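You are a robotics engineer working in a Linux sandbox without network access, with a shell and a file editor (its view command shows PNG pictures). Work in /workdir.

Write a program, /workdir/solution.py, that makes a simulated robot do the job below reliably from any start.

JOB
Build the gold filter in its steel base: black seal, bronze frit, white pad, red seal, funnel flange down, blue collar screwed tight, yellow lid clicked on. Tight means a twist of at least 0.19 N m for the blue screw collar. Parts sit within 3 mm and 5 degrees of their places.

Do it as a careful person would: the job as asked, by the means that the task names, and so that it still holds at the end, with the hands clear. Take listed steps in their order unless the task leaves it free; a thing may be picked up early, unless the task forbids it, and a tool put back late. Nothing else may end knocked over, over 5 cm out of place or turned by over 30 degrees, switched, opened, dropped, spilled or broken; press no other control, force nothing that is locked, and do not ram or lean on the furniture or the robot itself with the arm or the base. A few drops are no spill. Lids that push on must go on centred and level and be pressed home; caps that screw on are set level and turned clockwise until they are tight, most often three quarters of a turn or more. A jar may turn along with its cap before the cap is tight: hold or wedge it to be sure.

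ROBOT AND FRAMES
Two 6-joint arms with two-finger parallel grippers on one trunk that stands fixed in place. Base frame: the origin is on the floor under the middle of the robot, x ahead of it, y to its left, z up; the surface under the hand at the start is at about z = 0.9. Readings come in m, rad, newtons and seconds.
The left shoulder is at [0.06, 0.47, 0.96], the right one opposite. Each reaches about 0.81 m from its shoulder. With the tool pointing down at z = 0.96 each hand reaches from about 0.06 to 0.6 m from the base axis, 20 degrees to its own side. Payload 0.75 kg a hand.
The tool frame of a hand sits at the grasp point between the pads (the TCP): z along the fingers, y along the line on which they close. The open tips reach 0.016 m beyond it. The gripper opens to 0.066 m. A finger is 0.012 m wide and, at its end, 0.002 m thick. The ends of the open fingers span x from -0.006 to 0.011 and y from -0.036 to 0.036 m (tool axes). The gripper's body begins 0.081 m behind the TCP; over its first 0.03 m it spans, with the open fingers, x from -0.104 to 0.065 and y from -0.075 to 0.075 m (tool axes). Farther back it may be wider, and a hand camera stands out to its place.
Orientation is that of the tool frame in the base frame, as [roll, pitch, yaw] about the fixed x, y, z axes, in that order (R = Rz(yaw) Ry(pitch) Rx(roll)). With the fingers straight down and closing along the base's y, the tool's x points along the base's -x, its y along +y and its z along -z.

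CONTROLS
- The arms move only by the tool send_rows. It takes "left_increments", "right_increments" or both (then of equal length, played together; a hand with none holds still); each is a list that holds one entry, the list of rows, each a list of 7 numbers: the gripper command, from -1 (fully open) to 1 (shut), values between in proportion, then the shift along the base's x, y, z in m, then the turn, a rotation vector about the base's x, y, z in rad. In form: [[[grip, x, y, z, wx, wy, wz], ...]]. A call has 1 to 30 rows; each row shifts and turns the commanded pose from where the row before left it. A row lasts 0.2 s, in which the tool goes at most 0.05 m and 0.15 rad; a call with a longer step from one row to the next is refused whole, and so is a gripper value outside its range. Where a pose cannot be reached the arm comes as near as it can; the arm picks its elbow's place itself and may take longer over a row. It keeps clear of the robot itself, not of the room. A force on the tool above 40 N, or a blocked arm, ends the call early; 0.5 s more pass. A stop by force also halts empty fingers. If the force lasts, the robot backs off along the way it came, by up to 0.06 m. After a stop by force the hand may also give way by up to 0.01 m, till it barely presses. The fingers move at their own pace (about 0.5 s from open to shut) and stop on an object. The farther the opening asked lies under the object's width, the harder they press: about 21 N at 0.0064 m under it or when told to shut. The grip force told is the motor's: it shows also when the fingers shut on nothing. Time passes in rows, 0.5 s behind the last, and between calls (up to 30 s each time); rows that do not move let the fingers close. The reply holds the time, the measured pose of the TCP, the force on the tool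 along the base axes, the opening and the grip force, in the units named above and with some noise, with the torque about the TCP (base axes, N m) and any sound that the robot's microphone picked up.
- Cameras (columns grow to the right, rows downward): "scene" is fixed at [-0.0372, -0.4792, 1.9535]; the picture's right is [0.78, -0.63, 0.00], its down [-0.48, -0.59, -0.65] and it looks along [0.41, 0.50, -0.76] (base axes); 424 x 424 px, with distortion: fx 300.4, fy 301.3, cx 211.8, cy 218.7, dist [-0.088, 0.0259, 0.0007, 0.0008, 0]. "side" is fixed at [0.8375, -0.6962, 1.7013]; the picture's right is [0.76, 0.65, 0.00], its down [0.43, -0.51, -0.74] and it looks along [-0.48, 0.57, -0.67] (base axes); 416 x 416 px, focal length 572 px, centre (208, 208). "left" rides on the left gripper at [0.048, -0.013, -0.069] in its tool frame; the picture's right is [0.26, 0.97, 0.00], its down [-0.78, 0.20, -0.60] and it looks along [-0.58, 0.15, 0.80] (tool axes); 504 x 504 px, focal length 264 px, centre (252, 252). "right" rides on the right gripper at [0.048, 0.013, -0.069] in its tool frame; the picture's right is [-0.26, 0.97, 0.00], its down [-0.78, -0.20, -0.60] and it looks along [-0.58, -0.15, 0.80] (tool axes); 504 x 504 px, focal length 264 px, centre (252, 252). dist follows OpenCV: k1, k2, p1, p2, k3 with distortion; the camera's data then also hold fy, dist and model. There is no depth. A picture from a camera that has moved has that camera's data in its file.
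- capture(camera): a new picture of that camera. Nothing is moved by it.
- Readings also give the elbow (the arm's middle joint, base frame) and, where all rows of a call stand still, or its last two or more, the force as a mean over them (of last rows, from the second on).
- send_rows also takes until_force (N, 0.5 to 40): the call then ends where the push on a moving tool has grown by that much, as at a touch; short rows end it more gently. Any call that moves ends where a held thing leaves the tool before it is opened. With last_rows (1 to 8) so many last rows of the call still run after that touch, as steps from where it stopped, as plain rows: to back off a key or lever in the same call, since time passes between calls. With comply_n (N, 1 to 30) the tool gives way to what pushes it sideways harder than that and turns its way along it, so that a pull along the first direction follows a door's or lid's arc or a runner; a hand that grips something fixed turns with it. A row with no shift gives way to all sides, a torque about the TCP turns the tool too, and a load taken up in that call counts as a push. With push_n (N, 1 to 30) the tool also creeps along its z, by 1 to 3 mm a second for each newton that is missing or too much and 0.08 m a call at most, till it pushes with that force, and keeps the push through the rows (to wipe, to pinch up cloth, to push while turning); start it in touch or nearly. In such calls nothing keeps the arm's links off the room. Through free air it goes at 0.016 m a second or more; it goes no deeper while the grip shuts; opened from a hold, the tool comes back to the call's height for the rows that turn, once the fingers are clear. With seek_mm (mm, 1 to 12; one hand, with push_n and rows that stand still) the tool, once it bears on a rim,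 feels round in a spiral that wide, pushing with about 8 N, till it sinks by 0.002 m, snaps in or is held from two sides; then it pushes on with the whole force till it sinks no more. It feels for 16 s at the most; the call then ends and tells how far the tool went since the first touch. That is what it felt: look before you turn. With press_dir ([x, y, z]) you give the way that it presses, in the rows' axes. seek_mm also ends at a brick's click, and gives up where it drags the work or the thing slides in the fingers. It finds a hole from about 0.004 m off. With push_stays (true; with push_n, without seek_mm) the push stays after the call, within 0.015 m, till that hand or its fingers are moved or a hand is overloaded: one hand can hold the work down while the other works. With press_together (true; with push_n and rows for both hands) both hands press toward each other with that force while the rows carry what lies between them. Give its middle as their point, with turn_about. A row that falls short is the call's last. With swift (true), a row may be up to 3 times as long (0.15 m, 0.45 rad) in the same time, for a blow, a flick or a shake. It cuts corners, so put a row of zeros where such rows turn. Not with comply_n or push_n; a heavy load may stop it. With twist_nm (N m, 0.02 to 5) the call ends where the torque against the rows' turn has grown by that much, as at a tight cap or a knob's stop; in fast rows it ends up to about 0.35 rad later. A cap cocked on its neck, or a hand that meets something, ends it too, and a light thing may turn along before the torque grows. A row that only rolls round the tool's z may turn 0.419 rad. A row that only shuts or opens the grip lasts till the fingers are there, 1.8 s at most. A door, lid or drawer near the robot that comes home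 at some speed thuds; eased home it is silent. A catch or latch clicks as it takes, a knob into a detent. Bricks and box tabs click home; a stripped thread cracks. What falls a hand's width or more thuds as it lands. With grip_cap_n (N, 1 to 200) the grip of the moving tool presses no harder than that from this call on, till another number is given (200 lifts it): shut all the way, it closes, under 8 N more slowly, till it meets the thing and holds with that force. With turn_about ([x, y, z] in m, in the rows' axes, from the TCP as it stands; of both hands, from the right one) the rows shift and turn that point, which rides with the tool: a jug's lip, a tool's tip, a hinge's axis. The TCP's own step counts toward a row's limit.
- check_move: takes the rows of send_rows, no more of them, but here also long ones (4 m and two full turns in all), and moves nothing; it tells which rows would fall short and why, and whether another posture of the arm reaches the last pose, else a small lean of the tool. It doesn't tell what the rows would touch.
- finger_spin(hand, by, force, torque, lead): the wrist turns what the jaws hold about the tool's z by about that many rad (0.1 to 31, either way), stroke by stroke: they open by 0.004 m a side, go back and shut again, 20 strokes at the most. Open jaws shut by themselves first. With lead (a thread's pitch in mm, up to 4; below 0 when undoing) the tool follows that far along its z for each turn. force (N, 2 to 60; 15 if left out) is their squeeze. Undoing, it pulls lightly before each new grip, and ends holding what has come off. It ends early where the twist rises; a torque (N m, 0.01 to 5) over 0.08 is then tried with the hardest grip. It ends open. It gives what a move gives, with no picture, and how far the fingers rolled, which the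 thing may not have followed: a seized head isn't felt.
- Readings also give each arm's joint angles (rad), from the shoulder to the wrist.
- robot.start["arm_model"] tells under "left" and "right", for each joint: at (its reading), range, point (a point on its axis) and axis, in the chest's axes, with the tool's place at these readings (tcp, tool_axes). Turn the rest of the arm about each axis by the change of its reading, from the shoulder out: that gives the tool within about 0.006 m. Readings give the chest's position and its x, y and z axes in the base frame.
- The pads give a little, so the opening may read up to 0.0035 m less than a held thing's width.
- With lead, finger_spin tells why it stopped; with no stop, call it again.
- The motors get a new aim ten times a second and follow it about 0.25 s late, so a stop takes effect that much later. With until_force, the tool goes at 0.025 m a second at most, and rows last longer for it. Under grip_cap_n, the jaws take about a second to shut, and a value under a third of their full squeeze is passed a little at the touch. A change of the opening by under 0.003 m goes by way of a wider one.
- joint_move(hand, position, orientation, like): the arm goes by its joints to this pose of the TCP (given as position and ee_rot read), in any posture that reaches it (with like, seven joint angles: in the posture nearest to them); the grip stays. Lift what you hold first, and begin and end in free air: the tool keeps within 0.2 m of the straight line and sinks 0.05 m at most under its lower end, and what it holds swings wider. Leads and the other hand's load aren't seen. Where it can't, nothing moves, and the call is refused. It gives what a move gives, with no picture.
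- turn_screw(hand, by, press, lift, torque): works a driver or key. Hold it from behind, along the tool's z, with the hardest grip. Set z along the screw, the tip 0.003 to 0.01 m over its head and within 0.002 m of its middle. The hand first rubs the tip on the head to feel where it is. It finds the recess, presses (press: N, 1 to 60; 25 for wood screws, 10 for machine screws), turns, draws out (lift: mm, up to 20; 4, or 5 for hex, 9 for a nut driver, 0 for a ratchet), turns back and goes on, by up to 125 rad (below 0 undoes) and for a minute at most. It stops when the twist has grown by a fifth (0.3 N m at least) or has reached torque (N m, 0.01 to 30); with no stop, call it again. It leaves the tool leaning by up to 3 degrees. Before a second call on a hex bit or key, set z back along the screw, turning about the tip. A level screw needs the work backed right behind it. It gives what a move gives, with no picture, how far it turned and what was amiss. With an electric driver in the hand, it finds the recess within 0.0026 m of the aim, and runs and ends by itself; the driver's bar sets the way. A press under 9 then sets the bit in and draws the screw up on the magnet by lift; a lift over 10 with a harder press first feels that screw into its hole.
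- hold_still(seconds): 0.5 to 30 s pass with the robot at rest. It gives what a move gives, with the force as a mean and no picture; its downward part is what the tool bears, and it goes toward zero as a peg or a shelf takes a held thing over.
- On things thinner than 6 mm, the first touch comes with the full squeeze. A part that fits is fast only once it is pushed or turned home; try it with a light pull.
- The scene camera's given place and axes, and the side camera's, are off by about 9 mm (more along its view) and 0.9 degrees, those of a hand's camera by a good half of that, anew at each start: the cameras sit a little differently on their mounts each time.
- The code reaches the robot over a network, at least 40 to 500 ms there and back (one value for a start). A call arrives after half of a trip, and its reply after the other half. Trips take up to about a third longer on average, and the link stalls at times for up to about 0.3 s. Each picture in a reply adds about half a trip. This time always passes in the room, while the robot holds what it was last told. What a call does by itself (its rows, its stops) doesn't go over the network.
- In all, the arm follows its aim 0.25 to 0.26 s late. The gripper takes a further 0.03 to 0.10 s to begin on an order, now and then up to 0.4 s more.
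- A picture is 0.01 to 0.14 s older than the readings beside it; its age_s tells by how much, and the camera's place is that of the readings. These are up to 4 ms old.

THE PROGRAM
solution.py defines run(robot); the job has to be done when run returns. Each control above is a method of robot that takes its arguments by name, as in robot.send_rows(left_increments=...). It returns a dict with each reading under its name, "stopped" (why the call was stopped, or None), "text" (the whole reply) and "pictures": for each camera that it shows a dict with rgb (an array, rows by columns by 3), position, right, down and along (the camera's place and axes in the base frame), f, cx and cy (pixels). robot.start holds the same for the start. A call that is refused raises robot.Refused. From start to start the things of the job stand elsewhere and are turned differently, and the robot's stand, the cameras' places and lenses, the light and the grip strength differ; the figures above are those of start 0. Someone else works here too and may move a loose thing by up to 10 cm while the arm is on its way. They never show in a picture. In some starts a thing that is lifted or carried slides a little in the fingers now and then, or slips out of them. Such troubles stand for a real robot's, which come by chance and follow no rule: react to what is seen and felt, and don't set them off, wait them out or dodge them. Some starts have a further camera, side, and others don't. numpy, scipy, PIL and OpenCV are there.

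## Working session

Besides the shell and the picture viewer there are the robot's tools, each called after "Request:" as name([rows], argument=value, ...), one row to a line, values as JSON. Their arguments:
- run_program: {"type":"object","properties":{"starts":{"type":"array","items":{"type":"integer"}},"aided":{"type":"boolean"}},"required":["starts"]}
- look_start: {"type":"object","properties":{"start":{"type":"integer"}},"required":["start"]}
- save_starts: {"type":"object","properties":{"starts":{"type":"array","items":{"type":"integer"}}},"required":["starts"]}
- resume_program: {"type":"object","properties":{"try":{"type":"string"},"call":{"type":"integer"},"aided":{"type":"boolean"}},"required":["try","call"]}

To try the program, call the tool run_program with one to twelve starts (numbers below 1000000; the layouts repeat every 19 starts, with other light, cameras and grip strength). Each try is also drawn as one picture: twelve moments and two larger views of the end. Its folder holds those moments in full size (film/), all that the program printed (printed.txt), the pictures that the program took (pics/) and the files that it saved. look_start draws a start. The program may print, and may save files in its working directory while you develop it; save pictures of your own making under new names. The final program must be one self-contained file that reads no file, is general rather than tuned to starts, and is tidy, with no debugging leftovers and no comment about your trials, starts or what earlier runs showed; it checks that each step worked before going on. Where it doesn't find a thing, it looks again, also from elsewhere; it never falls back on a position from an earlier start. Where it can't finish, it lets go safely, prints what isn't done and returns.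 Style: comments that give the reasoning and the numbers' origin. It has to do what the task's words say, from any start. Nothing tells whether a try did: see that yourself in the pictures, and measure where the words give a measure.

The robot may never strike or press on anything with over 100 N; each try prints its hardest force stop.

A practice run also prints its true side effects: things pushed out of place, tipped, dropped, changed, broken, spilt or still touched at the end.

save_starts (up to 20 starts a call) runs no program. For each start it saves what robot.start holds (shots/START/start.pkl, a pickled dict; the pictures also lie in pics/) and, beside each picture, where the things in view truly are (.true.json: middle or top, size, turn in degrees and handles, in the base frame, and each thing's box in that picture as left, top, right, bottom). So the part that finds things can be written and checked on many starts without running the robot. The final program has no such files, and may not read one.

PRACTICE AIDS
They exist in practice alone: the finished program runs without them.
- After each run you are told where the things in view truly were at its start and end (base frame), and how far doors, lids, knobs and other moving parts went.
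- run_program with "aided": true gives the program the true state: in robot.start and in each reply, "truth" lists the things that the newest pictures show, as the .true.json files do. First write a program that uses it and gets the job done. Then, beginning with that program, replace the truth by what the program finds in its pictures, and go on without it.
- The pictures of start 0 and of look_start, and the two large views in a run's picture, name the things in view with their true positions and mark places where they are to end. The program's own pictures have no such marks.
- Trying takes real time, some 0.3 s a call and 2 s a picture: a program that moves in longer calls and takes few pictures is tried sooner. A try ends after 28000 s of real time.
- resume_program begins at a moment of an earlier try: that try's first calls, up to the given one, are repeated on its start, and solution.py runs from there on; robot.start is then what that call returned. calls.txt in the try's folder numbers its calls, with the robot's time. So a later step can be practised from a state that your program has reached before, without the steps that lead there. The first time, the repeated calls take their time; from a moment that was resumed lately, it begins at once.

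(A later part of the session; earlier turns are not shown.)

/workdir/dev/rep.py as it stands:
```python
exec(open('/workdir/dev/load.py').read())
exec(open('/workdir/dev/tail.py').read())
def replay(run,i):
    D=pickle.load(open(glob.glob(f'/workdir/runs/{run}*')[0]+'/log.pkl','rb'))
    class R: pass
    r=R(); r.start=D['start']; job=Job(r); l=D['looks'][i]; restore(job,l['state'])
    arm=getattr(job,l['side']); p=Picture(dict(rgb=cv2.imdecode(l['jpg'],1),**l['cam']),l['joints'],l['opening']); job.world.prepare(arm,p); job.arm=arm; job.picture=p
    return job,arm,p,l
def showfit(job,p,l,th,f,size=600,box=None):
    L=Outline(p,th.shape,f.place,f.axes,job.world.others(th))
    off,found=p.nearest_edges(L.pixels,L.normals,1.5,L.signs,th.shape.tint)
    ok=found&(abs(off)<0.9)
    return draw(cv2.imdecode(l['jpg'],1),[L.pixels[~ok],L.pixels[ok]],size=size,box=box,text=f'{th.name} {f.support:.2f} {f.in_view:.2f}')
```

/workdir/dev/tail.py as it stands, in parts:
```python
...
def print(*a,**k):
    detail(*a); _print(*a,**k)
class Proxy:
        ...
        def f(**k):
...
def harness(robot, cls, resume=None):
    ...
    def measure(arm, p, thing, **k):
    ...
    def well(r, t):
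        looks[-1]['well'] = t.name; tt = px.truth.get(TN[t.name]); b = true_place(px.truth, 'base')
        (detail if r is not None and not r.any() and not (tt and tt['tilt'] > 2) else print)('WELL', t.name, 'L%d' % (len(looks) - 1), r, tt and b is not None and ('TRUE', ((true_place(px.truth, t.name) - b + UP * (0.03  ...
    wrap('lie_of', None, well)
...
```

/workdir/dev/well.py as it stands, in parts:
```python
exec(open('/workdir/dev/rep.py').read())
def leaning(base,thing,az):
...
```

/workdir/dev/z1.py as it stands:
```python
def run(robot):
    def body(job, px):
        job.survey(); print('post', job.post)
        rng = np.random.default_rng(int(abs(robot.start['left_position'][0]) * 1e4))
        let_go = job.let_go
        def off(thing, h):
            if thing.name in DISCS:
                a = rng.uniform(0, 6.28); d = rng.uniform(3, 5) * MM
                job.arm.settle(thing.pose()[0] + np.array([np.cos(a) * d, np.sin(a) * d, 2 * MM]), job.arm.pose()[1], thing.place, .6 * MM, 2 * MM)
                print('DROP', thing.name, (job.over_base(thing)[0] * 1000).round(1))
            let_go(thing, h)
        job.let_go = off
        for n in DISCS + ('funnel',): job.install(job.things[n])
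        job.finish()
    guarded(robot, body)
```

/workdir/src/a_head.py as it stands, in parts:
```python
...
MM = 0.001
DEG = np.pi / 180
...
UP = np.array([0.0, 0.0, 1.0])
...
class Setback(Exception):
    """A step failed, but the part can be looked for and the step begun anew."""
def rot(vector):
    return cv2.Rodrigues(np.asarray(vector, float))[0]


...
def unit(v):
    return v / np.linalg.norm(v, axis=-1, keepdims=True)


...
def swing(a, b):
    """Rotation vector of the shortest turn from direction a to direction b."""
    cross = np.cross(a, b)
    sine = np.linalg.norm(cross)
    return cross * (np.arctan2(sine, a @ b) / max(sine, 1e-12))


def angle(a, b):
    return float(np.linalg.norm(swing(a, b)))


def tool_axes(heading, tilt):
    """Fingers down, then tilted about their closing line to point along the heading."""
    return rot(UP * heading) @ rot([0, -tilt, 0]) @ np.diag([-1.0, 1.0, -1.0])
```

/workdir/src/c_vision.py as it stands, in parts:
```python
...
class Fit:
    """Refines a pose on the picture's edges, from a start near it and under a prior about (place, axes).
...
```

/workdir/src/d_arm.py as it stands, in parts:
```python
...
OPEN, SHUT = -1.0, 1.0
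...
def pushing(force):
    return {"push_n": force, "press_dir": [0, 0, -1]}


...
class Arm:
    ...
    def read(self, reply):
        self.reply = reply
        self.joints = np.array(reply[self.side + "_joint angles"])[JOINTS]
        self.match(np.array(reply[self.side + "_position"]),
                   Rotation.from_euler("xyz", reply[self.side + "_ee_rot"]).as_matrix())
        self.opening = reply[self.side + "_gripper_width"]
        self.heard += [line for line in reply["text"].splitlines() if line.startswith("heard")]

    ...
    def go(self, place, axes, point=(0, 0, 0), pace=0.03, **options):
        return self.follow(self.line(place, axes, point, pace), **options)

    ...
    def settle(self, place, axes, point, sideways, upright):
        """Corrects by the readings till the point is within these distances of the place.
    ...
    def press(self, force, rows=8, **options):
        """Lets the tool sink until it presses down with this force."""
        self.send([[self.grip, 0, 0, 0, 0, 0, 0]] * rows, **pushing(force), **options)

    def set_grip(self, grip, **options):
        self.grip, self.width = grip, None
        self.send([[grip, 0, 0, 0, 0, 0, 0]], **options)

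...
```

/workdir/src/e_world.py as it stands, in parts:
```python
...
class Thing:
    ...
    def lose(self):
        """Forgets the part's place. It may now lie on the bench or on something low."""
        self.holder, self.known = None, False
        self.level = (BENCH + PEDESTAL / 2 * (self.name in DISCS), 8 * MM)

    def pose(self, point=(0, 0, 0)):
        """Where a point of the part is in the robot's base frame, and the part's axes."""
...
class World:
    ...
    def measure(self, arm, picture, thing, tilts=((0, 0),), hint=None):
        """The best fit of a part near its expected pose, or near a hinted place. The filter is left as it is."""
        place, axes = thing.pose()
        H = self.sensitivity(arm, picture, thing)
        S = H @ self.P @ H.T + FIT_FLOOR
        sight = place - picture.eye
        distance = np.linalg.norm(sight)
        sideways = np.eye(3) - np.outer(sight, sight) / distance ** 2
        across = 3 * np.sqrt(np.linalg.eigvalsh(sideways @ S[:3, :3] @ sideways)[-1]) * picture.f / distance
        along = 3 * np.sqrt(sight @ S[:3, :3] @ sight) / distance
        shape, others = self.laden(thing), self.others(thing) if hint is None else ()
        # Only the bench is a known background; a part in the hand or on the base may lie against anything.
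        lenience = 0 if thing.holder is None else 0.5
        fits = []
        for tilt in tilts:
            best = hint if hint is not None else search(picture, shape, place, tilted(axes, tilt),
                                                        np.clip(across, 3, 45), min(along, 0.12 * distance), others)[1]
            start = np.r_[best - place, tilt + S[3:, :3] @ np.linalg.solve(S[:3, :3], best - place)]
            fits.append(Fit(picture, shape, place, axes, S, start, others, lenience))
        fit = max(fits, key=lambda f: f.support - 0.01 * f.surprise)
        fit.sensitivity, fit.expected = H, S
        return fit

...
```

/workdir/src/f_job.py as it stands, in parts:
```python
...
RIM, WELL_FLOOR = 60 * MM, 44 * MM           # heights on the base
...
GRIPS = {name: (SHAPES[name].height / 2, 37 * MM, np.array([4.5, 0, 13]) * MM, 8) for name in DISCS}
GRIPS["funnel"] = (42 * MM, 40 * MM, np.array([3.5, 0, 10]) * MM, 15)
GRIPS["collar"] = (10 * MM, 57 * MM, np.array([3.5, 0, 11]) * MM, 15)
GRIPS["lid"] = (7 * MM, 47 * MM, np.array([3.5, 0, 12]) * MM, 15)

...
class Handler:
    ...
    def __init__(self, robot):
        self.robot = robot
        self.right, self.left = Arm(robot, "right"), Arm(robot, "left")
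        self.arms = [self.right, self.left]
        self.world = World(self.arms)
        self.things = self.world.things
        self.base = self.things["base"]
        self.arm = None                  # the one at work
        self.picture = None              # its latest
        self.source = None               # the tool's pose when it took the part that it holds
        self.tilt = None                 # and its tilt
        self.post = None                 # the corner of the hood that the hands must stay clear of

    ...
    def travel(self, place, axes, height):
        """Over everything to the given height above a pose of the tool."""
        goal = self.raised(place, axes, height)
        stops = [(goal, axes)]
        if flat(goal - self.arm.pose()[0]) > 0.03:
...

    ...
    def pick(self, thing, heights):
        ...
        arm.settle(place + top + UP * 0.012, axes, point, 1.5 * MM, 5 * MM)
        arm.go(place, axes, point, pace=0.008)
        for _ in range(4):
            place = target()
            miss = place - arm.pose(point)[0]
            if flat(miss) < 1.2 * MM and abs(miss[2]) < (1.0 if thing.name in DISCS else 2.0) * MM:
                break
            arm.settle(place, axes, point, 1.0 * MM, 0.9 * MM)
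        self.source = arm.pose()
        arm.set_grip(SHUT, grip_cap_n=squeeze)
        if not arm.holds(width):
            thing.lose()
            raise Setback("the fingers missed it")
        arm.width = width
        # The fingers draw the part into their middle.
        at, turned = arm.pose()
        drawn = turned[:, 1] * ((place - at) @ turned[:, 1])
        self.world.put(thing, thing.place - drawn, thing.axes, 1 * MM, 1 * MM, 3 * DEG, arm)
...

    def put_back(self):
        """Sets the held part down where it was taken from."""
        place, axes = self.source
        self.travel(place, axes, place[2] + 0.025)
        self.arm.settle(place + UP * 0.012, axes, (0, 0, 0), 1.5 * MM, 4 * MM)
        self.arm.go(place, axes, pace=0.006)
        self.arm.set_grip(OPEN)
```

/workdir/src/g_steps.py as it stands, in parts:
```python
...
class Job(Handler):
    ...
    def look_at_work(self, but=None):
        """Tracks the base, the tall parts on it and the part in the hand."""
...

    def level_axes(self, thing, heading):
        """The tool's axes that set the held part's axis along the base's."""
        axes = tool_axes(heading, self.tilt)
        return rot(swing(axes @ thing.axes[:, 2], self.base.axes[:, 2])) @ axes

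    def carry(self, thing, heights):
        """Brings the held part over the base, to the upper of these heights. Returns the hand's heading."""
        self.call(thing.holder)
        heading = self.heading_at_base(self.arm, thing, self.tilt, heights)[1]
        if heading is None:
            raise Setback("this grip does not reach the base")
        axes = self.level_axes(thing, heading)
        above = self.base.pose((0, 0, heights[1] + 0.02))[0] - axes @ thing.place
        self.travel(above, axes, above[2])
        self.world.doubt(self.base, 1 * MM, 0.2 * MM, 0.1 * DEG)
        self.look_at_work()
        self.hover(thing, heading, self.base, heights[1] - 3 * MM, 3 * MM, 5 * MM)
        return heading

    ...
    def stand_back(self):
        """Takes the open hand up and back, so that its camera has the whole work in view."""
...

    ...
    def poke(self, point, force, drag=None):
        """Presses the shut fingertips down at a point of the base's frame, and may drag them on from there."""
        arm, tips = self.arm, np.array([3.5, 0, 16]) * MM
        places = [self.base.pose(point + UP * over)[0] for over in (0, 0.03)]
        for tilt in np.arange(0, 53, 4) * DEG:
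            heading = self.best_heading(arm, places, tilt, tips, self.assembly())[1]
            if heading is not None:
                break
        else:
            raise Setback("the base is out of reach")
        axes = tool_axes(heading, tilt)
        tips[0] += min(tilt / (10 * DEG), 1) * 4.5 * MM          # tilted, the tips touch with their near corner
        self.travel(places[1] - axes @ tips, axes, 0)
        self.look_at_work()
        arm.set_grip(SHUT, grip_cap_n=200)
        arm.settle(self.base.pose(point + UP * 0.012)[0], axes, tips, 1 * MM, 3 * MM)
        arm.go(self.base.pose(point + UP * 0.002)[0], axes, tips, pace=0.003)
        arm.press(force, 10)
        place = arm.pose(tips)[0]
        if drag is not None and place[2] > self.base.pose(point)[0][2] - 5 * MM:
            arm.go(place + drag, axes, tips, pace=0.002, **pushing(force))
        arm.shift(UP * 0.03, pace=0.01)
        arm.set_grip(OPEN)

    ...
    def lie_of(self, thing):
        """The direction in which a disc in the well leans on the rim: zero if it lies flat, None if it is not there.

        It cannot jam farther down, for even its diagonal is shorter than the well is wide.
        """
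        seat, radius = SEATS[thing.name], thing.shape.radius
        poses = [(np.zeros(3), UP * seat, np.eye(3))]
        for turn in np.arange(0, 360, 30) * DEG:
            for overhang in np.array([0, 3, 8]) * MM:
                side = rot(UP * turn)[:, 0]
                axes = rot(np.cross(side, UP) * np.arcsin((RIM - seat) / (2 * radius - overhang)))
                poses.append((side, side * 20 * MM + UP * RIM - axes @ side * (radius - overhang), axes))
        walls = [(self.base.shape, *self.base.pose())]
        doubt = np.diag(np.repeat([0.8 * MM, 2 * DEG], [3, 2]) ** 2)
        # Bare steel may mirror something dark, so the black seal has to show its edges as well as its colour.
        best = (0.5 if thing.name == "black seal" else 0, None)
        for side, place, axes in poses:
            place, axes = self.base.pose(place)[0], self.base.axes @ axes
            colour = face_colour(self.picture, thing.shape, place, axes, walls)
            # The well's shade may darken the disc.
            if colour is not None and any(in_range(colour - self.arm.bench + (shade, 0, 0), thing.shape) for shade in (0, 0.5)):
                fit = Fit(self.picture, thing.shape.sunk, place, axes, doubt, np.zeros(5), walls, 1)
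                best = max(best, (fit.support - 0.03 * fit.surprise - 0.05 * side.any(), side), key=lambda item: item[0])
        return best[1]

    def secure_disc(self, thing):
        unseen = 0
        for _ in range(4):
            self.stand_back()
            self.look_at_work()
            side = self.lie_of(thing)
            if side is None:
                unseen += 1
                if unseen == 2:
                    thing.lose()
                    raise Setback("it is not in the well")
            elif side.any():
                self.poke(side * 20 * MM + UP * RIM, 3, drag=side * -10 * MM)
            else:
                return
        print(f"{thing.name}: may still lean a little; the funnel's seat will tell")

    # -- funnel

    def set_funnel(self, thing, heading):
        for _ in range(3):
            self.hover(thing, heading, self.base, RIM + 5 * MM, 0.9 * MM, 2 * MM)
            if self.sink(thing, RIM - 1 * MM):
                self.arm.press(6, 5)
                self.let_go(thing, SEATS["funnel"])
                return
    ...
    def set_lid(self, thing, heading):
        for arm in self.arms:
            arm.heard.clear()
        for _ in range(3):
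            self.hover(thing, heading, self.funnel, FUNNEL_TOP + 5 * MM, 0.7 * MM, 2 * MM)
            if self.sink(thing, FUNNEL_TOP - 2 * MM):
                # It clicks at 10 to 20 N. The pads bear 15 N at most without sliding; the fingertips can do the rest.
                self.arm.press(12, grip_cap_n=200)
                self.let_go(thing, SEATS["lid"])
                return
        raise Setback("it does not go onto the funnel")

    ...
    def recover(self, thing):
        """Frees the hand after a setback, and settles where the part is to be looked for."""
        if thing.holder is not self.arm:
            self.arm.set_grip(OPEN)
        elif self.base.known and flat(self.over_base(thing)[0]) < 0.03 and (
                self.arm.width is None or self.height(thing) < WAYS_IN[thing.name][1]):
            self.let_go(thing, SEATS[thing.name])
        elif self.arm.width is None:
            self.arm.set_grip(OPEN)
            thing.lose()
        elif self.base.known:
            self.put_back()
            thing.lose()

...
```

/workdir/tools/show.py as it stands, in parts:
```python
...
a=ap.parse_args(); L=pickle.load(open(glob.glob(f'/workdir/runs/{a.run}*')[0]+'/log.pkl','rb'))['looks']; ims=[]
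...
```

Request:
run_program(starts=[10,13,17], aided=true)

```text
start 10: the program ran to its end; ended at 725 s after 411 calls; force stops 0; side effects: gf funnel on the floor; picture: runs/028_start10/film.png
truly, at the start (base frame, m): steel filter base middle [0.341, -0.081, 0.93], turned -80.0 degrees; black seal middle [0.365, 0.062, 0.916], turned -97.0 degrees; bronze frit middle [0.436, 0.053, 0.917], turned -97.0 degrees; white filter pad middle [0.374, 0.134, 0.916], turned -97.0 degrees; red seal middle [0.446, 0.124, 0.916], turned -97.0 degrees; clear filter funnel middle [0.281, -0.21, 0.93], turned -19.0 degrees; blue screw collar middle [0.312, -0.305, 0.91], turned 135.0 degrees; yellow funnel lid middle [0.41, -0.193, 0.906], turned -63.0 degrees; disc rest middle [0.405, 0.093, 0.907], turned -97.0 degrees; hood light switch middle [0.459, 0.25, 1.3], turned to 14.0 degrees (shut -14.0, open 14.0); waste bottle cap middle [0.665, 0.015, 1.064], turned -90.0 degrees; memory module middle [0.612, -0.345, 0.905], turned -85.0 degrees; waste bottle middle [0.665, 0.015, 0.986], turned -90.0 degrees; wash bottle middle [0.676, 0.125, 1.005], turned -30.0 degrees; intake tray middle [0.645, -0.35, 0.916], turned -86.0 degrees; memory module middle [0.646, -0.352, 0.905], turned -87.0 degrees
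truly, at the end (base frame, m): steel filter base middle [0.341, -0.081, 0.93], turned -80.0 degrees; bronze frit middle [0.329, -0.083, 0.949], turned -106.0 degrees; white filter pad middle [0.329, -0.083, 0.952], turned -106.0 degrees; red seal middle [0.33, -0.088, 0.959], turned 175.0 degrees; clear filter funnel middle [0.329, -0.116, 0.021], turned 3.0 degrees; blue screw collar middle [0.312, -0.305, 0.91], turned 135.0 degrees; yellow funnel lid middle [0.41, -0.193, 0.906], turned -63.0 degrees; hood light switch middle [0.459, 0.25, 1.3], turned to 14.0 degrees (shut -14.0, open 14.0); disc rest middle [0.406, 0.093, 0.907], turned -98.0 degrees; wash bottle middle [0.676, 0.125, 1.005], turned -30.0 degrees; waste bottle cap middle [0.665, 0.015, 1.064], turned -90.0 degrees; waste bottle middle [0.665, 0.015, 0.986], turned -90.0 degrees; memory module middle [0.612, -0.345, 0.905], turned -85.0 degrees
truly, parts that move: hood light switch turns from -14 (shut) to 14 (open) degrees: 14 at the start, 14 to 14 on the way, 14 at the end; left waste cupboard door turns from 0 (shut) to 108 (open) degrees: 0 at the start, 0 to 0 on the way, 0 at the end
post [0.472 0.201]
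DROP black seal [-2.3  2.4 69.8]
DROP bronze frit [-4.4  3.4 66.3]
WELL bronze frit L24 [-0.866  0.5    0.   ] ('TRUE', array([-2.,  1., 55.]), 34)
WELL bronze frit L26 [-0.866  0.5    0.   ] ('TRUE', array([-2.,  1., 54.]), 28)
WELL bronze frit L28 [-0.866  0.5    0.   ] ('TRUE', array([-2.,  1., 54.]), 26)
WELL bronze frit L30 [-0.866  0.5    0.   ] ('TRUE', array([-2., -0., 54.]), 23)
bronze frit: may still lean a little; the funnel's seat will tell
DROP white pad [ 2.2  3.4 66.2]
WELL white pad L41 [-1.  0.  0.] ('TRUE', array([ 1., -1., 57.]), 23)
WELL white pad L43 [-0.866  0.5    0.   ] ('TRUE', array([ 1., -1., 57.]), 24)
WELL white pad L45 [-0.866  0.5    0.   ] ('TRUE', array([ 1., -1., 57.]), 23)
WELL white pad L47 [-0.866  0.5    0.   ] ('TRUE', array([ 1., -1., 57.]), 23)
white pad: may still lean a little; the funnel's seat will tell
DROP red seal [ 3.3 -3.8 66.9]
WELL red seal L57 [ 0.866 -0.5    0.   ] ('TRUE', array([ 3., -4., 62.]), 9)
WELL red seal L59 [ 0.5   -0.866  0.   ] ('TRUE', array([ 3., -4., 62.]), 9)
WELL red seal L61 [ 0.866 -0.5    0.   ] ('TRUE', array([ 4., -4., 62.]), 9)
WELL red seal L63 [ 0.5   -0.866  0.   ] ('TRUE', array([ 5., -6., 62.]), 8)
red seal: may still lean a little; the funnel's seat will tell
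funnel: it does not go into the well; trying again
~~^^^^^^^^^
  File "solution.py", line 1738, in body
    for n in DISCS + ('funnel',): job.install(job.things[n])
                                  ~~~~~~~~~~~^^^^^^^^^^^^^^^
  File "solution.py", line 1697, in g
    r = fn(*a, **k)
  File "solution.py", line 1577, in install
    self.find_again(each)
    ~~~~~~~~~~~~~~~^^^^^^
  File "solution.py", line 1014, in find_again
    self.sweep([thing], [(y, 10), (y, -8)] + sorted(VIEWS, key=lambda view: abs(view[0] - y)))
    ~~~~~~~~~~^^^^^^^^^^^^^^^^^^^^^^^^^^^^^^^^^^^^^^^^^^^^^^^^^^^^^^^^^^^^^^^^^^^^^^^^^^^^^^^^
  File "solution.py", line 1009, in sweep
    raise Trouble("not found: " + ", ".join(missing))
<run_path>.Trouble: not found: funnel

cpu 27

start 13: the program ran to its end; ended at 394 s after 280 calls; force stops 0; side effects: none; picture: runs/028_start13/film.png
truly, at the start (base frame, m): steel filter base middle [0.451, -0.103, 0.93], turned 156.0 degrees; black seal middle [0.281, 0.071, 0.916], turned -105.0 degrees; bronze frit middle [0.35, 0.052, 0.917], turned -105.0 degrees; white filter pad middle [0.3, 0.141, 0.916], turned -105.0 degrees; red seal middle [0.369, 0.122, 0.916], turned -105.0 degrees; clear filter funnel middle [0.298, -0.07, 0.93], turned 96.0 degrees; blue screw collar middle [0.407, -0.326, 0.91], turned 178.0 degrees; yellow funnel lid middle [0.472, 0.029, 0.906], turned -74.0 degrees; disc rest middle [0.325, 0.097, 0.907], turned -105.0 degrees; waste bottle cap middle [0.665, 0.015, 1.064], turned -90.0 degrees; waste bottle middle [0.665, 0.015, 0.986], turned -90.0 degrees; wash bottle middle [0.676, 0.124, 1.005], turned -30.0 degrees
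truly, at the end (base frame, m): steel filter base middle [0.452, -0.103, 0.93], turned 156.0 degrees; bronze frit middle [0.456, -0.093, 0.949], turned -96.0 degrees; white filter pad middle [0.456, -0.094, 0.952], turned -135.0 degrees; red seal middle [0.457, -0.093, 0.955], turned -126.0 degrees; clear filter funnel middle [0.457, -0.093, 0.986], turned 80.0 degrees; blue screw collar middle [0.407, -0.326, 0.91], turned 178.0 degrees; yellow funnel lid middle [0.472, 0.029, 0.906], turned -74.0 degrees; disc rest middle [0.325, 0.097, 0.907], turned -105.0 degrees
truly, parts that move: left waste cupboard door turns from 0 (shut) to 108 (open) degrees: 0 at the start, 0 to 0 on the way, 0 at the end
post [0.487 0.189]
DROP black seal [ 0.  -4.5 64.5]
WELL black seal L15 [-0. -1.  0.] ('TRUE', array([ 1., -3., 53.]), 32)
DROP bronze frit [ 0.2  3.5 61.8]
WELL bronze frit L26 [0. 1. 0.] ('TRUE', array([ 1.,  3., 55.]), 35)
WELL bronze frit L28 [0. 1. 0.] ('TRUE', array([ 1.,  2., 55.]), 33)
WELL bronze frit L30 [0. 1. 0.] ('TRUE', array([ 1.,  3., 55.]), 35)
WELL bronze frit L32 [0. 1. 0.] ('TRUE', array([ 1.,  2., 54.]), 34)
bronze frit: may still lean a little; the funnel's seat will tell
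DROP white pad [-2.4 -2.8 67.5]
WELL white pad L46 [0.866 0.5   0.   ] ('TRUE', array([ 1., -2., 57.]), 24)
DROP red seal [ 0.7  4.1 66.5]
WELL red seal L58 [0. 1. 0.] ('TRUE', array([-0.,  4., 57.]), 14)
cpu 18

start 17: the program ran to its end; ended at 328 s after 235 calls; force stops 0; side effects: none; picture: runs/028_start17/film.png
truly, at the start (base frame, m): steel filter base middle [0.393, 0.024, 0.93], turned -84.0 degrees; black seal middle [0.433, 0.133, 0.916], turned -77.0 degrees; bronze frit middle [0.503, 0.15, 0.917], turned -77.0 degrees; white filter pad middle [0.416, 0.203, 0.916], turned -77.0 degrees; red seal middle [0.486, 0.22, 0.916], turned -77.0 degrees; clear filter funnel middle [0.354, -0.117, 0.93], turned -66.0 degrees; blue screw collar middle [0.475, -0.285, 0.91], turned -139.0 degrees; yellow funnel lid middle [0.437, -0.162, 0.906], turned -76.0 degrees; disc rest middle [0.459, 0.176, 0.907], turned -77.0 degrees; hood light switch middle [0.509, 0.35, 1.3], turned to 14.0 degrees (shut -14.0, open 14.0)
truly, at the end (base frame, m): steel filter base middle [0.393, 0.024, 0.93], turned -84.0 degrees; black seal middle [0.382, 0.022, 0.945], turned -72.0 degrees; bronze frit middle [0.382, 0.023, 0.949], turned -97.0 degrees; white filter pad middle [0.383, 0.023, 0.952], turned -109.0 degrees; red seal middle [0.382, 0.023, 0.955], turned -169.0 degrees; clear filter funnel middle [0.382, 0.023, 0.986], turned -65.0 degrees; blue screw collar middle [0.475, -0.285, 0.91], turned -139.0 degrees; yellow funnel lid middle [0.437, -0.162, 0.906], turned -76.0 degrees; hood light switch middle [0.509, 0.35, 1.3], turned to 14.0 degrees (shut -14.0, open 14.0); disc rest middle [0.459, 0.176, 0.907], turned -77.0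 degrees; steel thumb nut middle [0.38, -0.748, 0.982], turned -90.0 degrees
truly, parts that move: hood light switch turns from -14 (shut) to 14 (open) degrees: 14 at the start, 14 to 14 on the way, 14 at the end; left waste cupboard door turns from 0 (shut) to 108 (open) degrees: 0 at the start, 0 to 0 on the way, 0 at the end
post [0.529 0.306]
DROP black seal [ 1.5 -3.  66.2]
WELL black seal L16 [ 0.5   -0.866  0.   ] ('TRUE', array([ 1., -3., 53.]), 32)
DROP bronze frit [ 1.1  4.  65.3]
WELL bronze frit L28 [0.5   0.866 0.   ] ('TRUE', array([ 1.,  1., 55.]), 28)
DROP white pad [-0.3 -3.9 66.3]
DROP red seal [-4.6 -0.8 67.4]
WELL red seal L48 [-0.866 -0.5    0.   ] ('TRUE', array([-4., -1., 57.]), 14)
WELL red seal L50 [-0.866 -0.5    0.   ] ('TRUE', array([-0., -1., 55.]), 8)
cpu 17
```

```bash
cd /workdir; f=runs/028_start10/detail.txt; n=$(grep -n "MARK 'above funnel" $f | head -1| cut -d: -f1); sed -n "$n,\$p" $f | grep -v 'L[0-9]* . base' | grep -v 'send_rows r 5  p' | cut -c1-200 | head -44; echo; f=runs/028_start13/detail.txt; n=$(grep -n "^WELL bro" $f | head -1| cut -d: -f1); sed -n "$n,+27p" $f | cut -c1-150
```

```text
MARK 'above funnel' call 336 t 535.1 {'heading': np.float64(0.9528743456475066)}
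   [337] send_rows r 2  p [0.3331, -0.0871, 1.0158] F [4.4, 6.6, 4.3] Mz -0.03 w 0.0394
  [342] L72 r funnel      view 0.80 sup 0.90 surp 3.1 [-0.5 -0.1  0.2] [-0.1  1. ] over [ 0.6 -0.2 65.8] 0.2 TRUE [-0. -0. 65.] tilt 1
  [342] L72 r funnel      view 0.80 sup 0.89 surp 0.3 [-0.7 -0.2  0.3] [-0.1  1.1] over [ 0.6 -0.2 65.8] 0.2 TRUE [-0. -0. 65.] tilt 1
   [343] send_rows r 4  p [0.3341, -0.0878, 1.006] F [4.2, 4.2, 14.4] Mz -0.05 w 0.0396
  [344] L73 r funnel      view 0.80 sup 0.50 surp 3.1 [0.8 0.7 0.9] [ 0.1 -0.3] over [ 0.3 -0.8 57.5] 0.8 TRUE [-0. -0. 65.] tilt 2
  [344] L73 r funnel      view 0.78 sup 0.65 surp 2.2 [0.6 0.4 6.8] [-0.3 -0.5] over [ 0.3 -0.8 57.5] 0.8 TRUE [-0. -0. 65.] tilt 2
   [345] send_rows r 5 {'push_n': 5} p [0.3333, -0.0889, 1.0056] F [0.3, 0.5, 7.3] Mz 0.0 w 0.0394
  [346] L74 r funnel      view 0.77 sup 0.94 surp 4.4 [-0.   0.7  2.2] [1.5 0. ] over [-0.4 -1.9 64.4] 1.0 TRUE [-1. -1. 65.] tilt 1
  [346] L74 r funnel      view 0.77 sup 0.95 surp 0.8 [-0.1  0.7  2.3] [ 1.6 -0. ] over [-0.4 -1.9 64.4] 1.0 TRUE [-1. -1. 65.] tilt 1
   [347] send_rows r 5 {'push_n': 8, 'seek_mm': 2.5} p [0.3323, -0.0887, 0.9997] F [0.0, 0.3, 2.9] Mz 0.01 w 0.0394 stopped in row 5 (right hand): it sank and bears again, or is held from two sides; t
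  [348] L75 r funnel      view 0.77 sup 0.67 surp 4.0 [ 0.9 -0.2  1.8] [-1.  -0.6] over [-1.3 -1.  61.6] 1.2 TRUE [-1. -1. 63.] tilt 0
  [348] L75 r funnel      view 0.76 sup 0.92 surp 1.0 [ 0.4 -0.4  3.1] [-0.9 -0.6] over [-1.3 -1.  61.6] 1.2 TRUE [-1. -1. 63.] tilt 0
   [349] send_rows r 5 {'push_n': 8, 'seek_mm': 4} p [0.333, -0.0873, 0.994] F [0.1, 0.8, 1.5] Mz 0.0 w 0.0394 stopped in row 5 (right hand): it sank and bears again, or is held from two sides; the co
  [350] L76 r funnel      view 0.77 sup 0.50 surp 4.1 [ 0.3 -1.2 -1.5] [-0.6 -0.1] over [-0.1  0.8 59. ] 1.5 TRUE [-1. -0. 63.] tilt 1
  [350] L76 r funnel      view 0.72 sup 0.77 surp 2.0 [-0.8 -2.   5.7] [-1.4  0. ] over [-0.1  0.8 59. ] 1.5 TRUE [-1. -0. 63.] tilt 1
  [352] L77 r funnel      view 0.71 sup 0.89 surp 2.1 [-0.  -0.1 -0. ] [-0.9  0.3] over [-0.5 -0.7 64.8] 0.8 TRUE [-1. -0. 63.] tilt 1
  [352] L77 r funnel      view 0.71 sup 0.90 surp 0.1 [-0.1 -0.1 -0. ] [-0.9  0.4] over [-0.5 -0.7 64.8] 0.8 TRUE [-1. -0. 63.] tilt 1
  [354] L78 r funnel      view 0.72 sup 0.90 surp 0.2 [-0. -0. -0.] [-0.1  0. ] over [ 0.3 -0.1 65. ] 1.0 TRUE [-0.  1. 63.] tilt 1
  [354] L78 r funnel      view 0.72 sup 0.89 surp 0.0 [-0. -0. -0.] [-0.1  0. ] over [ 0.3 -0.1 65. ] 1.0 TRUE [-0.  1. 63.] tilt 1
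   [355] send_rows r 7  p [0.3346, -0.0851, 0.9928] F [-0.6, -0.7, 8.0] Mz 0.01 w 0.0396
  [356] L79 r funnel      view 0.71 sup 0.92 surp 2.9 [-0.1 -0.8  0.5] [-2.   0.1] over [ 1.2  1.9 63.6] 1.4 TRUE [-0.  2. 62.] tilt 3
  [356] L79 r funnel      view 0.71 sup 0.91 surp 0.4 [-0.1 -0.9  0.5] [-2.   0.1] over [ 1.2  1.9 63.6] 1.4 TRUE [-0.  2. 62.] tilt 3
   [357] send_rows r 5 {'push_n': 5} p [0.3345, -0.0851, 0.9929] F [1.3, 0.3, 6.6] Mz 0.02 w 0.0396
  [358] L80 r funnel      view 0.71 sup 0.91 surp 0.4 [-0.  -0.2  0. ] [-0.1  0. ] over [ 1.1  1.2 64.1] 2.4 TRUE [-0.  2. 62.] tilt 3
  [358] L80 r funnel      view 0.71 sup 0.91 surp 0.1 [-0.  -0.2  0.1] [-0.  0.] over [ 1.1  1.2 64.1] 2.4 TRUE [-0.  2. 62.] tilt 3
   [359] send_rows r 5 {'push_n': 8, 'seek_mm': 2.5} p [0.3351, -0.0838, 0.9879] F [-2.0, -1.1, 4.4] Mz -0.01 w 0.0396
  [360] L81 r funnel      view 0.71 sup 0.52 surp 5.1 [ 0.  -0.5  2.8] [ 0.4 -0.1] over [ 1.2  2.5 59. ] 2.5 TRUE [-1.  3. 62.] tilt 3
  [360] L81 r funnel      view 0.70 sup 0.90 surp 1.7 [-0.9 -1.1  4.9] [-0.9  0. ] over [ 1.2  2.5 59. ] 2.5 TRUE [-1.  3. 62.] tilt 3
   [361] send_rows r 5 {'push_n': 8, 'seek_mm': 4} p [0.3329, -0.0743, 0.9847] F [-3.9, -6.1, 9.4] Mz -0.02 w 0.0389
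  [362] L82 r funnel      view 0.69 sup 0.89 surp 4.0 [-0.3  0.9  1. ] [2.4 1.6] over [-2.  11.8 60. ] 2.8 TRUE [-2. 13. 60.] tilt 0
  [362] L82 r funnel      view 0.69 sup 0.89 surp 0.6 [-0.3  0.9  1.1] [2.5 1.6] over [-2.  11.8 60. ] 2.8 TRUE [-2. 13. 60.] tilt 0
   [363] send_rows r 3  p [0.3313, -0.0796, 0.9859] F [5.6, 9.0, 2.9] Mz -0.04 w 0.0389
  [368] L83 r funnel      view 0.69 sup 0.89 surp 0.2 [-0.  0.  0.] [ 0.1 -0.1] over [ 1.  -1.1 64.6] 1.4 TRUE [ 1. -1. 63.] tilt 1
  [368] L83 r funnel      view 0.69 sup 0.89 surp 0.0 [-0.  0.  0.] [ 0.1 -0.1] over [ 1.  -1.1 64.6] 1.4 TRUE [ 1. -1. 63.] tilt 1
  [372] L84 r funnel      view 0.69 sup 0.92 surp 0.2 [ 0. -0.  0.] [ 0.1 -0.1] over [-0.6 -0.4 64.6] 1.7 TRUE [-0. -1. 63.] tilt 2
  [372] L84 r funnel      view 0.69 sup 0.91 surp 0.0 [ 0. -0.  0.] [ 0.1 -0.1] over [-0.6 -0.4 64.6] 1.7 TRUE [-0. -1. 63.] tilt 2
   [373] send_rows r 7  p [0.3345, -0.0876, 0.9879] F [0.1, -0.7, 15.8] Mz -0.01 w 0.0389
  [374] L85 r funnel      view 0.69 sup 0.89 surp 0.2 [-0. -0.  0.] [-0.1  0. ] over [-0.7 -0.4 64.5] 2.0 TRUE [-0. -1. 63.] tilt 2
  [374] L85 r funnel      view 0.69 sup 0.89 surp 0.0 [-0. -0.  0.] [-0.1  0. ] over [-0.7 -0.4 64.5] 2.0 TRUE [-0. -1. 63.] tilt 2
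   [375] send_rows r 5 {'push_n': 5} p [0.3345, -0.0875, 0.988] F [-0.2, -1.2, 5.6] Mz 0.05 w 0.0389
  [376] L86 r funnel      view 0.69 sup 0.89 surp 0.2 [0. 0. 0.] [ 0.1 -0.1] over [-0.8 -0.5 64.6] 1.5 TRUE [-0. -1. 63.] tilt 2
  [376] L86 r funnel      view 0.69 sup 0.90 surp 0.0 [0. 0. 0.] [ 0.1 -0.1] over [-0.8 -0.5 64.6] 1.5 TRUE [-0. -1. 63.] tilt 2
   [377] send_rows r 5 {'push_n': 8, 'seek_mm': 2.5} p [0.3351, -0.0875, 0.9881] F [-6.6, -11.0, 11.8] Mz -0.14 w 0.0389

WELL bronze frit L26 [0. 1. 0.] ('TRUE', array([ 1.,  3., 55.]), 35)
   [84] send_rows r 3  p [0.4636, -0.0729, 1.0103] F [-5.3, -4.7, -3.4] Mz -0.01 w 0.066
  [85] L27 r base        view 0.91 sup 0.86 surp 0.7 [-0.4 -0.8 -0.9] [-0.2 -0. ]  TRUE [0.451, -0.103, 0.93] yaw 156.0 tilt 0
   [86] send_rows r 1 {'grip_cap_n': 200} p [0.464, -0.0726, 1.0084] F [-3.2, -4.3, -2.6] Mz -0.02 w 0.0
   [87] send_rows r 4  p [0.4632, -0.0744, 0.9832] F [7.9, 7.8, 0.8] Mz -0.01 w 0.0
   [88] send_rows r 5  p [0.4612, -0.0733, 0.976] F [6.7, 8.1, 3.5] Mz 0.01 w 0.0
   [89] send_rows r 10 {'push_n': 3} p [0.4611, -0.073, 0.9754] F [6.5, 7.0, 3.6] Mz 0.03 w 0.0
   [90] send_rows r 6 {'push_n': 3} p [0.4583, -0.0762, 0.9779] F [7.3, 10.3, 3.7] Mz -0.03 w 0.0
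   [91] send_rows r 5  p [0.4639, -0.0842, 1.0175] F [-5.7, -5.8, -3.3] Mz 0.0 w 0.0
   [92] send_rows r 1  p [0.4649, -0.0836, 1.0175] F [2.2, 1.4, 1.7] Mz -0.02 w 0.0658
   [93] send_rows r 7  p [0.4572, -0.0908, 1.0657] F [4.4, 5.0, 1.6] Mz -0.02 w 0.0658
  [94] L28 r base        view 0.91 sup 0.76 surp 1.4 [ 0.6  0.5 -0.3] [-0.   0.2]  TRUE [0.451, -0.103, 0.93] yaw 156.0 tilt 0
WELL bronze frit L28 [0. 1. 0.] ('TRUE', array([ 1.,  2., 55.]), 33)
   [95] send_rows r 4  p [0.4627, -0.0773, 0.9956] F [-2.7, -2.7, 0.0] Mz -0.01 w 0.0658
  [96] L29 r base        view 0.95 sup 0.44 surp 3.5 [2.8 3.3 6.6] [ 0.7 -0.8]  TRUE [0.451, -0.103, 0.93] yaw 156.0 tilt 0
  [96] L29 r base        view 0.96 sup 0.72 surp 3.2 [3.8 4.1 7.4] [ 0.6 -0.9]  TRUE [0.451, -0.103, 0.93] yaw 156.0 tilt 0
   [97] send_rows r 1 {'grip_cap_n': 200} p [0.4628, -0.0761, 0.9943] F [-1.7, -1.3, -0.1] Mz 0.02 w 0.0
   [98] send_rows r 2  p [0.4667, -0.0724, 0.9855] F [4.0, 3.3, -0.2] Mz -0.02 w 0.0
   [99] send_rows r 5  p [0.466, -0.0706, 0.9902] F [7.9, 5.7, 1.5] Mz 0.01 w 0.0
   [100] send_rows r 5  p [0.4647, -0.0726, 0.9854] F [6.2, 6.6, 2.4] Mz 0.03 w 0.0
   [101] send_rows r 10 {'push_n': 3} p [0.4645, -0.0724, 0.9747] F [6.4, 6.2, 5.5] Mz 0.0 w 0.0
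   [102] send_rows r 6 {'push_n': 3} p [0.4619, -0.075, 0.9774] F [9.6, 11.8, 4.3] Mz 0.02 w 0.0
   [103] send_rows r 4  p [0.4656, -0.0824, 1.0143] F [-6.0, -5.9, -2.3] Mz 0.03 w 0.0
   [104] send_rows r 1  p [0.4659, -0.0822, 1.0155] F [-0.4, -0.5, 1.4] Mz 0.0 w 0.0656
   [105] send_rows r 7  p [0.4571, -0.0899, 1.0656] F [0.5, 1.2, -1.9] Mz -0.01 w 0.0656
  [106] L30 r base        view 0.89 sup 0.79 surp 4.7 [-3.2 -2.8 -5.1] [-0.4  0.8]  TRUE [0.451, -0.103, 0.93] yaw 156.0 tilt 0
WELL bronze frit L30 [0. 1. 0.] ('TRUE', array([ 1.,  3., 55.]), 35)
   [107] send_rows r 4  p [0.4637, -0.0797, 1.0091] F [-0.3, -1.0, 1.2] Mz 0.02 w 0.0656
```

```bash
cd /workdir; python tools/show.py 028_start13 26 28 32 -s 400 -c 3 -n; cp view/a.png view/b.png; python tools/show.py 028_start10 24 30 63 -s 400 -c 3 -n; python -c "
import cv2,numpy as np
cv2.imwrite('/workdir/view/a.png',np.vstack([cv2.imread('/workdir/view/b.png'),cv2.imread('/workdir/view/a.png')]))"
```

```text
(no output)
```

View /workdir/view/a.png

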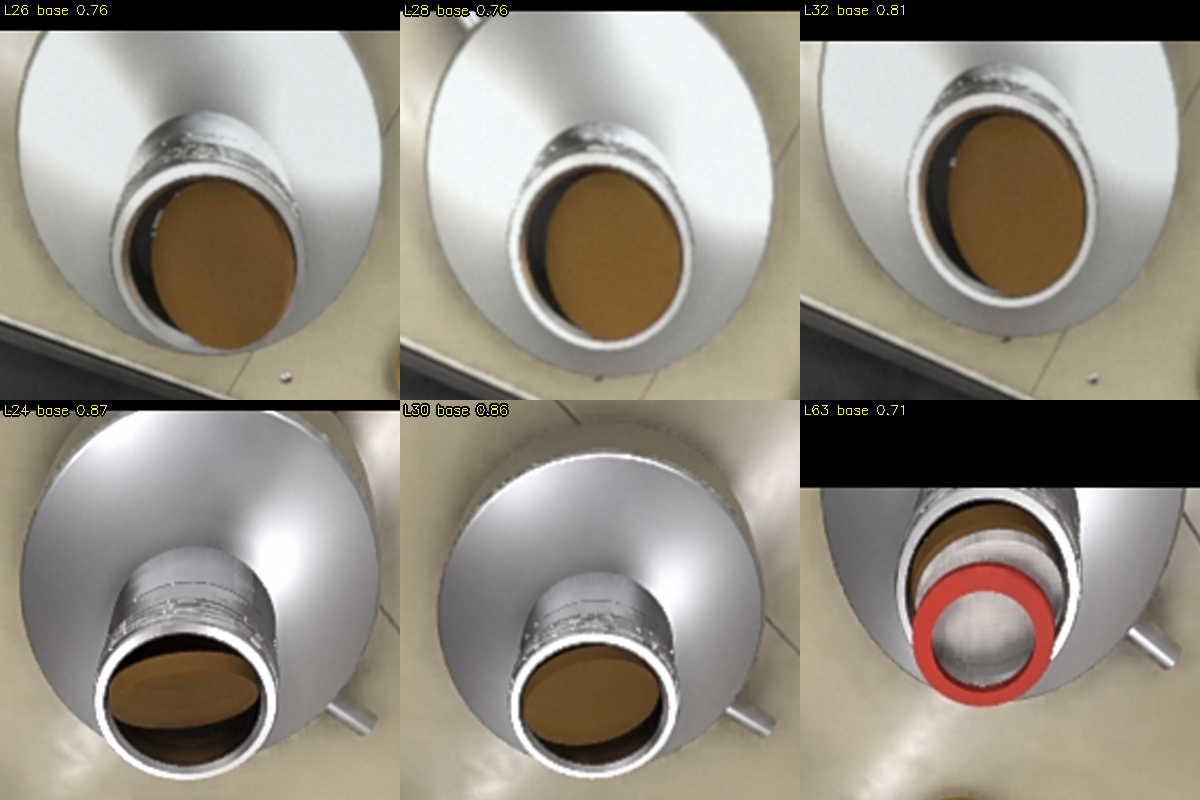

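```bash
cd /workdir; python - <<'E'
p='src/g_steps.py'; s=open(p).read()
s=s.replace('''        """The direction in which a disc in the well leans on the rim: zero if it lies flat, None if it is not there.

        It cannot jam farther down, for even its diagonal is shorter than the well is wide.
        """''','''        """The best fit of a disc in the well, lying flat or leaning on the rim; None if it is not there.

        It cannot jam farther down, for even its diagonal is shorter than the well is wide.
        """''')
s=s.replace("poses = [(np.zeros(3), UP * seat, np.eye(3))]","poses = [(0, UP * seat, np.eye(3))]")
s=s.replace("poses.append((side, side * 20","poses.append((0.05, side * 20")
s=s.replace("for side, place, axes in poses:","for handicap, place, axes in poses:")
s=s.replace("- 0.05 * side.any(), side), key","- handicap, fit), key")
a=s.index('    def secure_disc(self, thing):'); b=s.index('    # -- funnel')
s=s[:a]+'''    def secure_disc(self, thing):
        """A leaning disc is pressed down at its high edge, and drawn off the rim."""
        unseen = 0
        for force in (6, 8, 10, 12, 12, 12):
            self.stand_back()
            self.look_at_work()
            fit = self.lie_of(thing)
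            if fit is None:
                unseen += 1
                if unseen == 2:
                    thing.lose()
                    raise Setback("it is not in the well")
                continue
            normal = fit.axes[:, 2] @ self.base.axes
            if angle(normal, UP) < 4.5 * DEG:
                return
            uphill = unit(UP - normal * normal[2])
            top = (fit.place - self.base.place) @ self.base.axes + normal * thing.shape.height
            self.poke(top + uphill * 16 * MM, force, drag=unit(uphill * (1, 1, 0)) * -15 * MM)
        print(f"{thing.name}: may still lean a little; the funnel's seat will tell")

'''+s[b:]
s=s.replace("if drag is not None and place[2] > self.base.pose(point)[0][2] - 5 * MM:","if drag is not None and place[2] > self.base.pose((0, 0, RIM - 3 * MM))[0][2]:")
s=s.replace("arm.go(place + drag, axes, tips, pace=0.002, **pushing(force))","arm.go(place + drag, axes, tips, pace=0.002, **pushing(4))")
open(p,'w').write(s)

p='src/f_job.py'; s=open(p).read()
a=s.index('    def put_back(self):')
s=s[:a]+'''    def level_axes(self, thing, heading):
        """The tool's axes that set the held part's axis upright, along the base's."""
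        axes = tool_axes(heading, self.tilt)
        return rot(swing(axes @ thing.axes[:, 2], self.base.axes[:, 2])) @ axes

    def put_back(self, thing):
        """Sets the held part down where it was taken from. It may have slid in the fingers, so this goes by touch."""
        place, heading = self.source
        axes = self.level_axes(thing, heading)
        self.travel(place - axes @ thing.place, axes, place[2] - (axes @ thing.place)[2] + 0.025)
        self.arm.settle(place + UP * 0.008, axes, thing.place, 1.5 * MM, 3 * MM)
        self.arm.press(2)
        self.arm.set_grip(OPEN)
'''
s=s.replace('''        self.source = arm.pose()
''','''        self.source = (thing.place, heading)
''')
s=s.replace('''# the tool's pose when it took the part that it holds
        self.tilt = None                 # and its tilt''','''# where the held part was taken from, and the hand's heading there
        self.tilt = None                 # the hand's tilt''')
s=s.replace("10]) * MM, 15)","10]) * MM, 20)").replace("11]) * MM, 15)","11]) * MM, 20)").replace("12]) * MM, 15)","12]) * MM, 20)")
open(p,'w').write(s)

p='src/g_steps.py'; s=open(p).read()
a=s.index('    def level_axes(self'); b=s.index('    def carry(self')
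s=s[:a]+s[b:]
s=s.replace("self.put_back()","self.put_back(thing)").replace("self.arm.press(12, grip_cap_n=200)","self.arm.press(12)")
open(p,'w').write(s)

p='src/e_world.py'; s=open(p).read()
s=s.replace('''        fit = max(fits, key''','''        if hint is None and np.linalg.norm(best - place) > 1.5 * MM:
            fits.append(Fit(picture, shape, place, axes, S, np.zeros(5), others, lenience))
        fit = max(fits, key''')
open(p,'w').write(s)

p='dev/tail.py'; s=open(p).read()
s=s.replace('''(detail if r is not None and not r.any() and not (tt and tt['tilt'] > 2) else print)('WELL', t.name, 'L%d' % (len(looks) - 1), r, tt''','''lean = r and round(angle(r.axes[:, 2], job.base.axes[:, 2]) / DEG, 1)
        (detail if r is not None and lean < 3 and not (tt and tt['tilt'] > 2) else print)('WELL', t.name, 'L%d' % (len(looks) - 1), lean, r and round(r.support, 2), tt''')
open(p,'w').write(s)
E
sed -i "s/if thing.name in DISCS:/if thing.name in DISCS[1:]:/; s/for n in DISCS + ('funnel',)/for n in DISCS/" dev/z1.py; python build.py dev/z1.py; python - <<'E'
exec(open('/workdir/dev/rep.py').read())
job,arm,p,l=replay('028_start13',29); f=job.world.measure(arm,p,job.base); print(f.support,f.correction)
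E
```

```text
0.4444444444444444 [ 0.003  0.003  0.007  0.011 -0.015]
```

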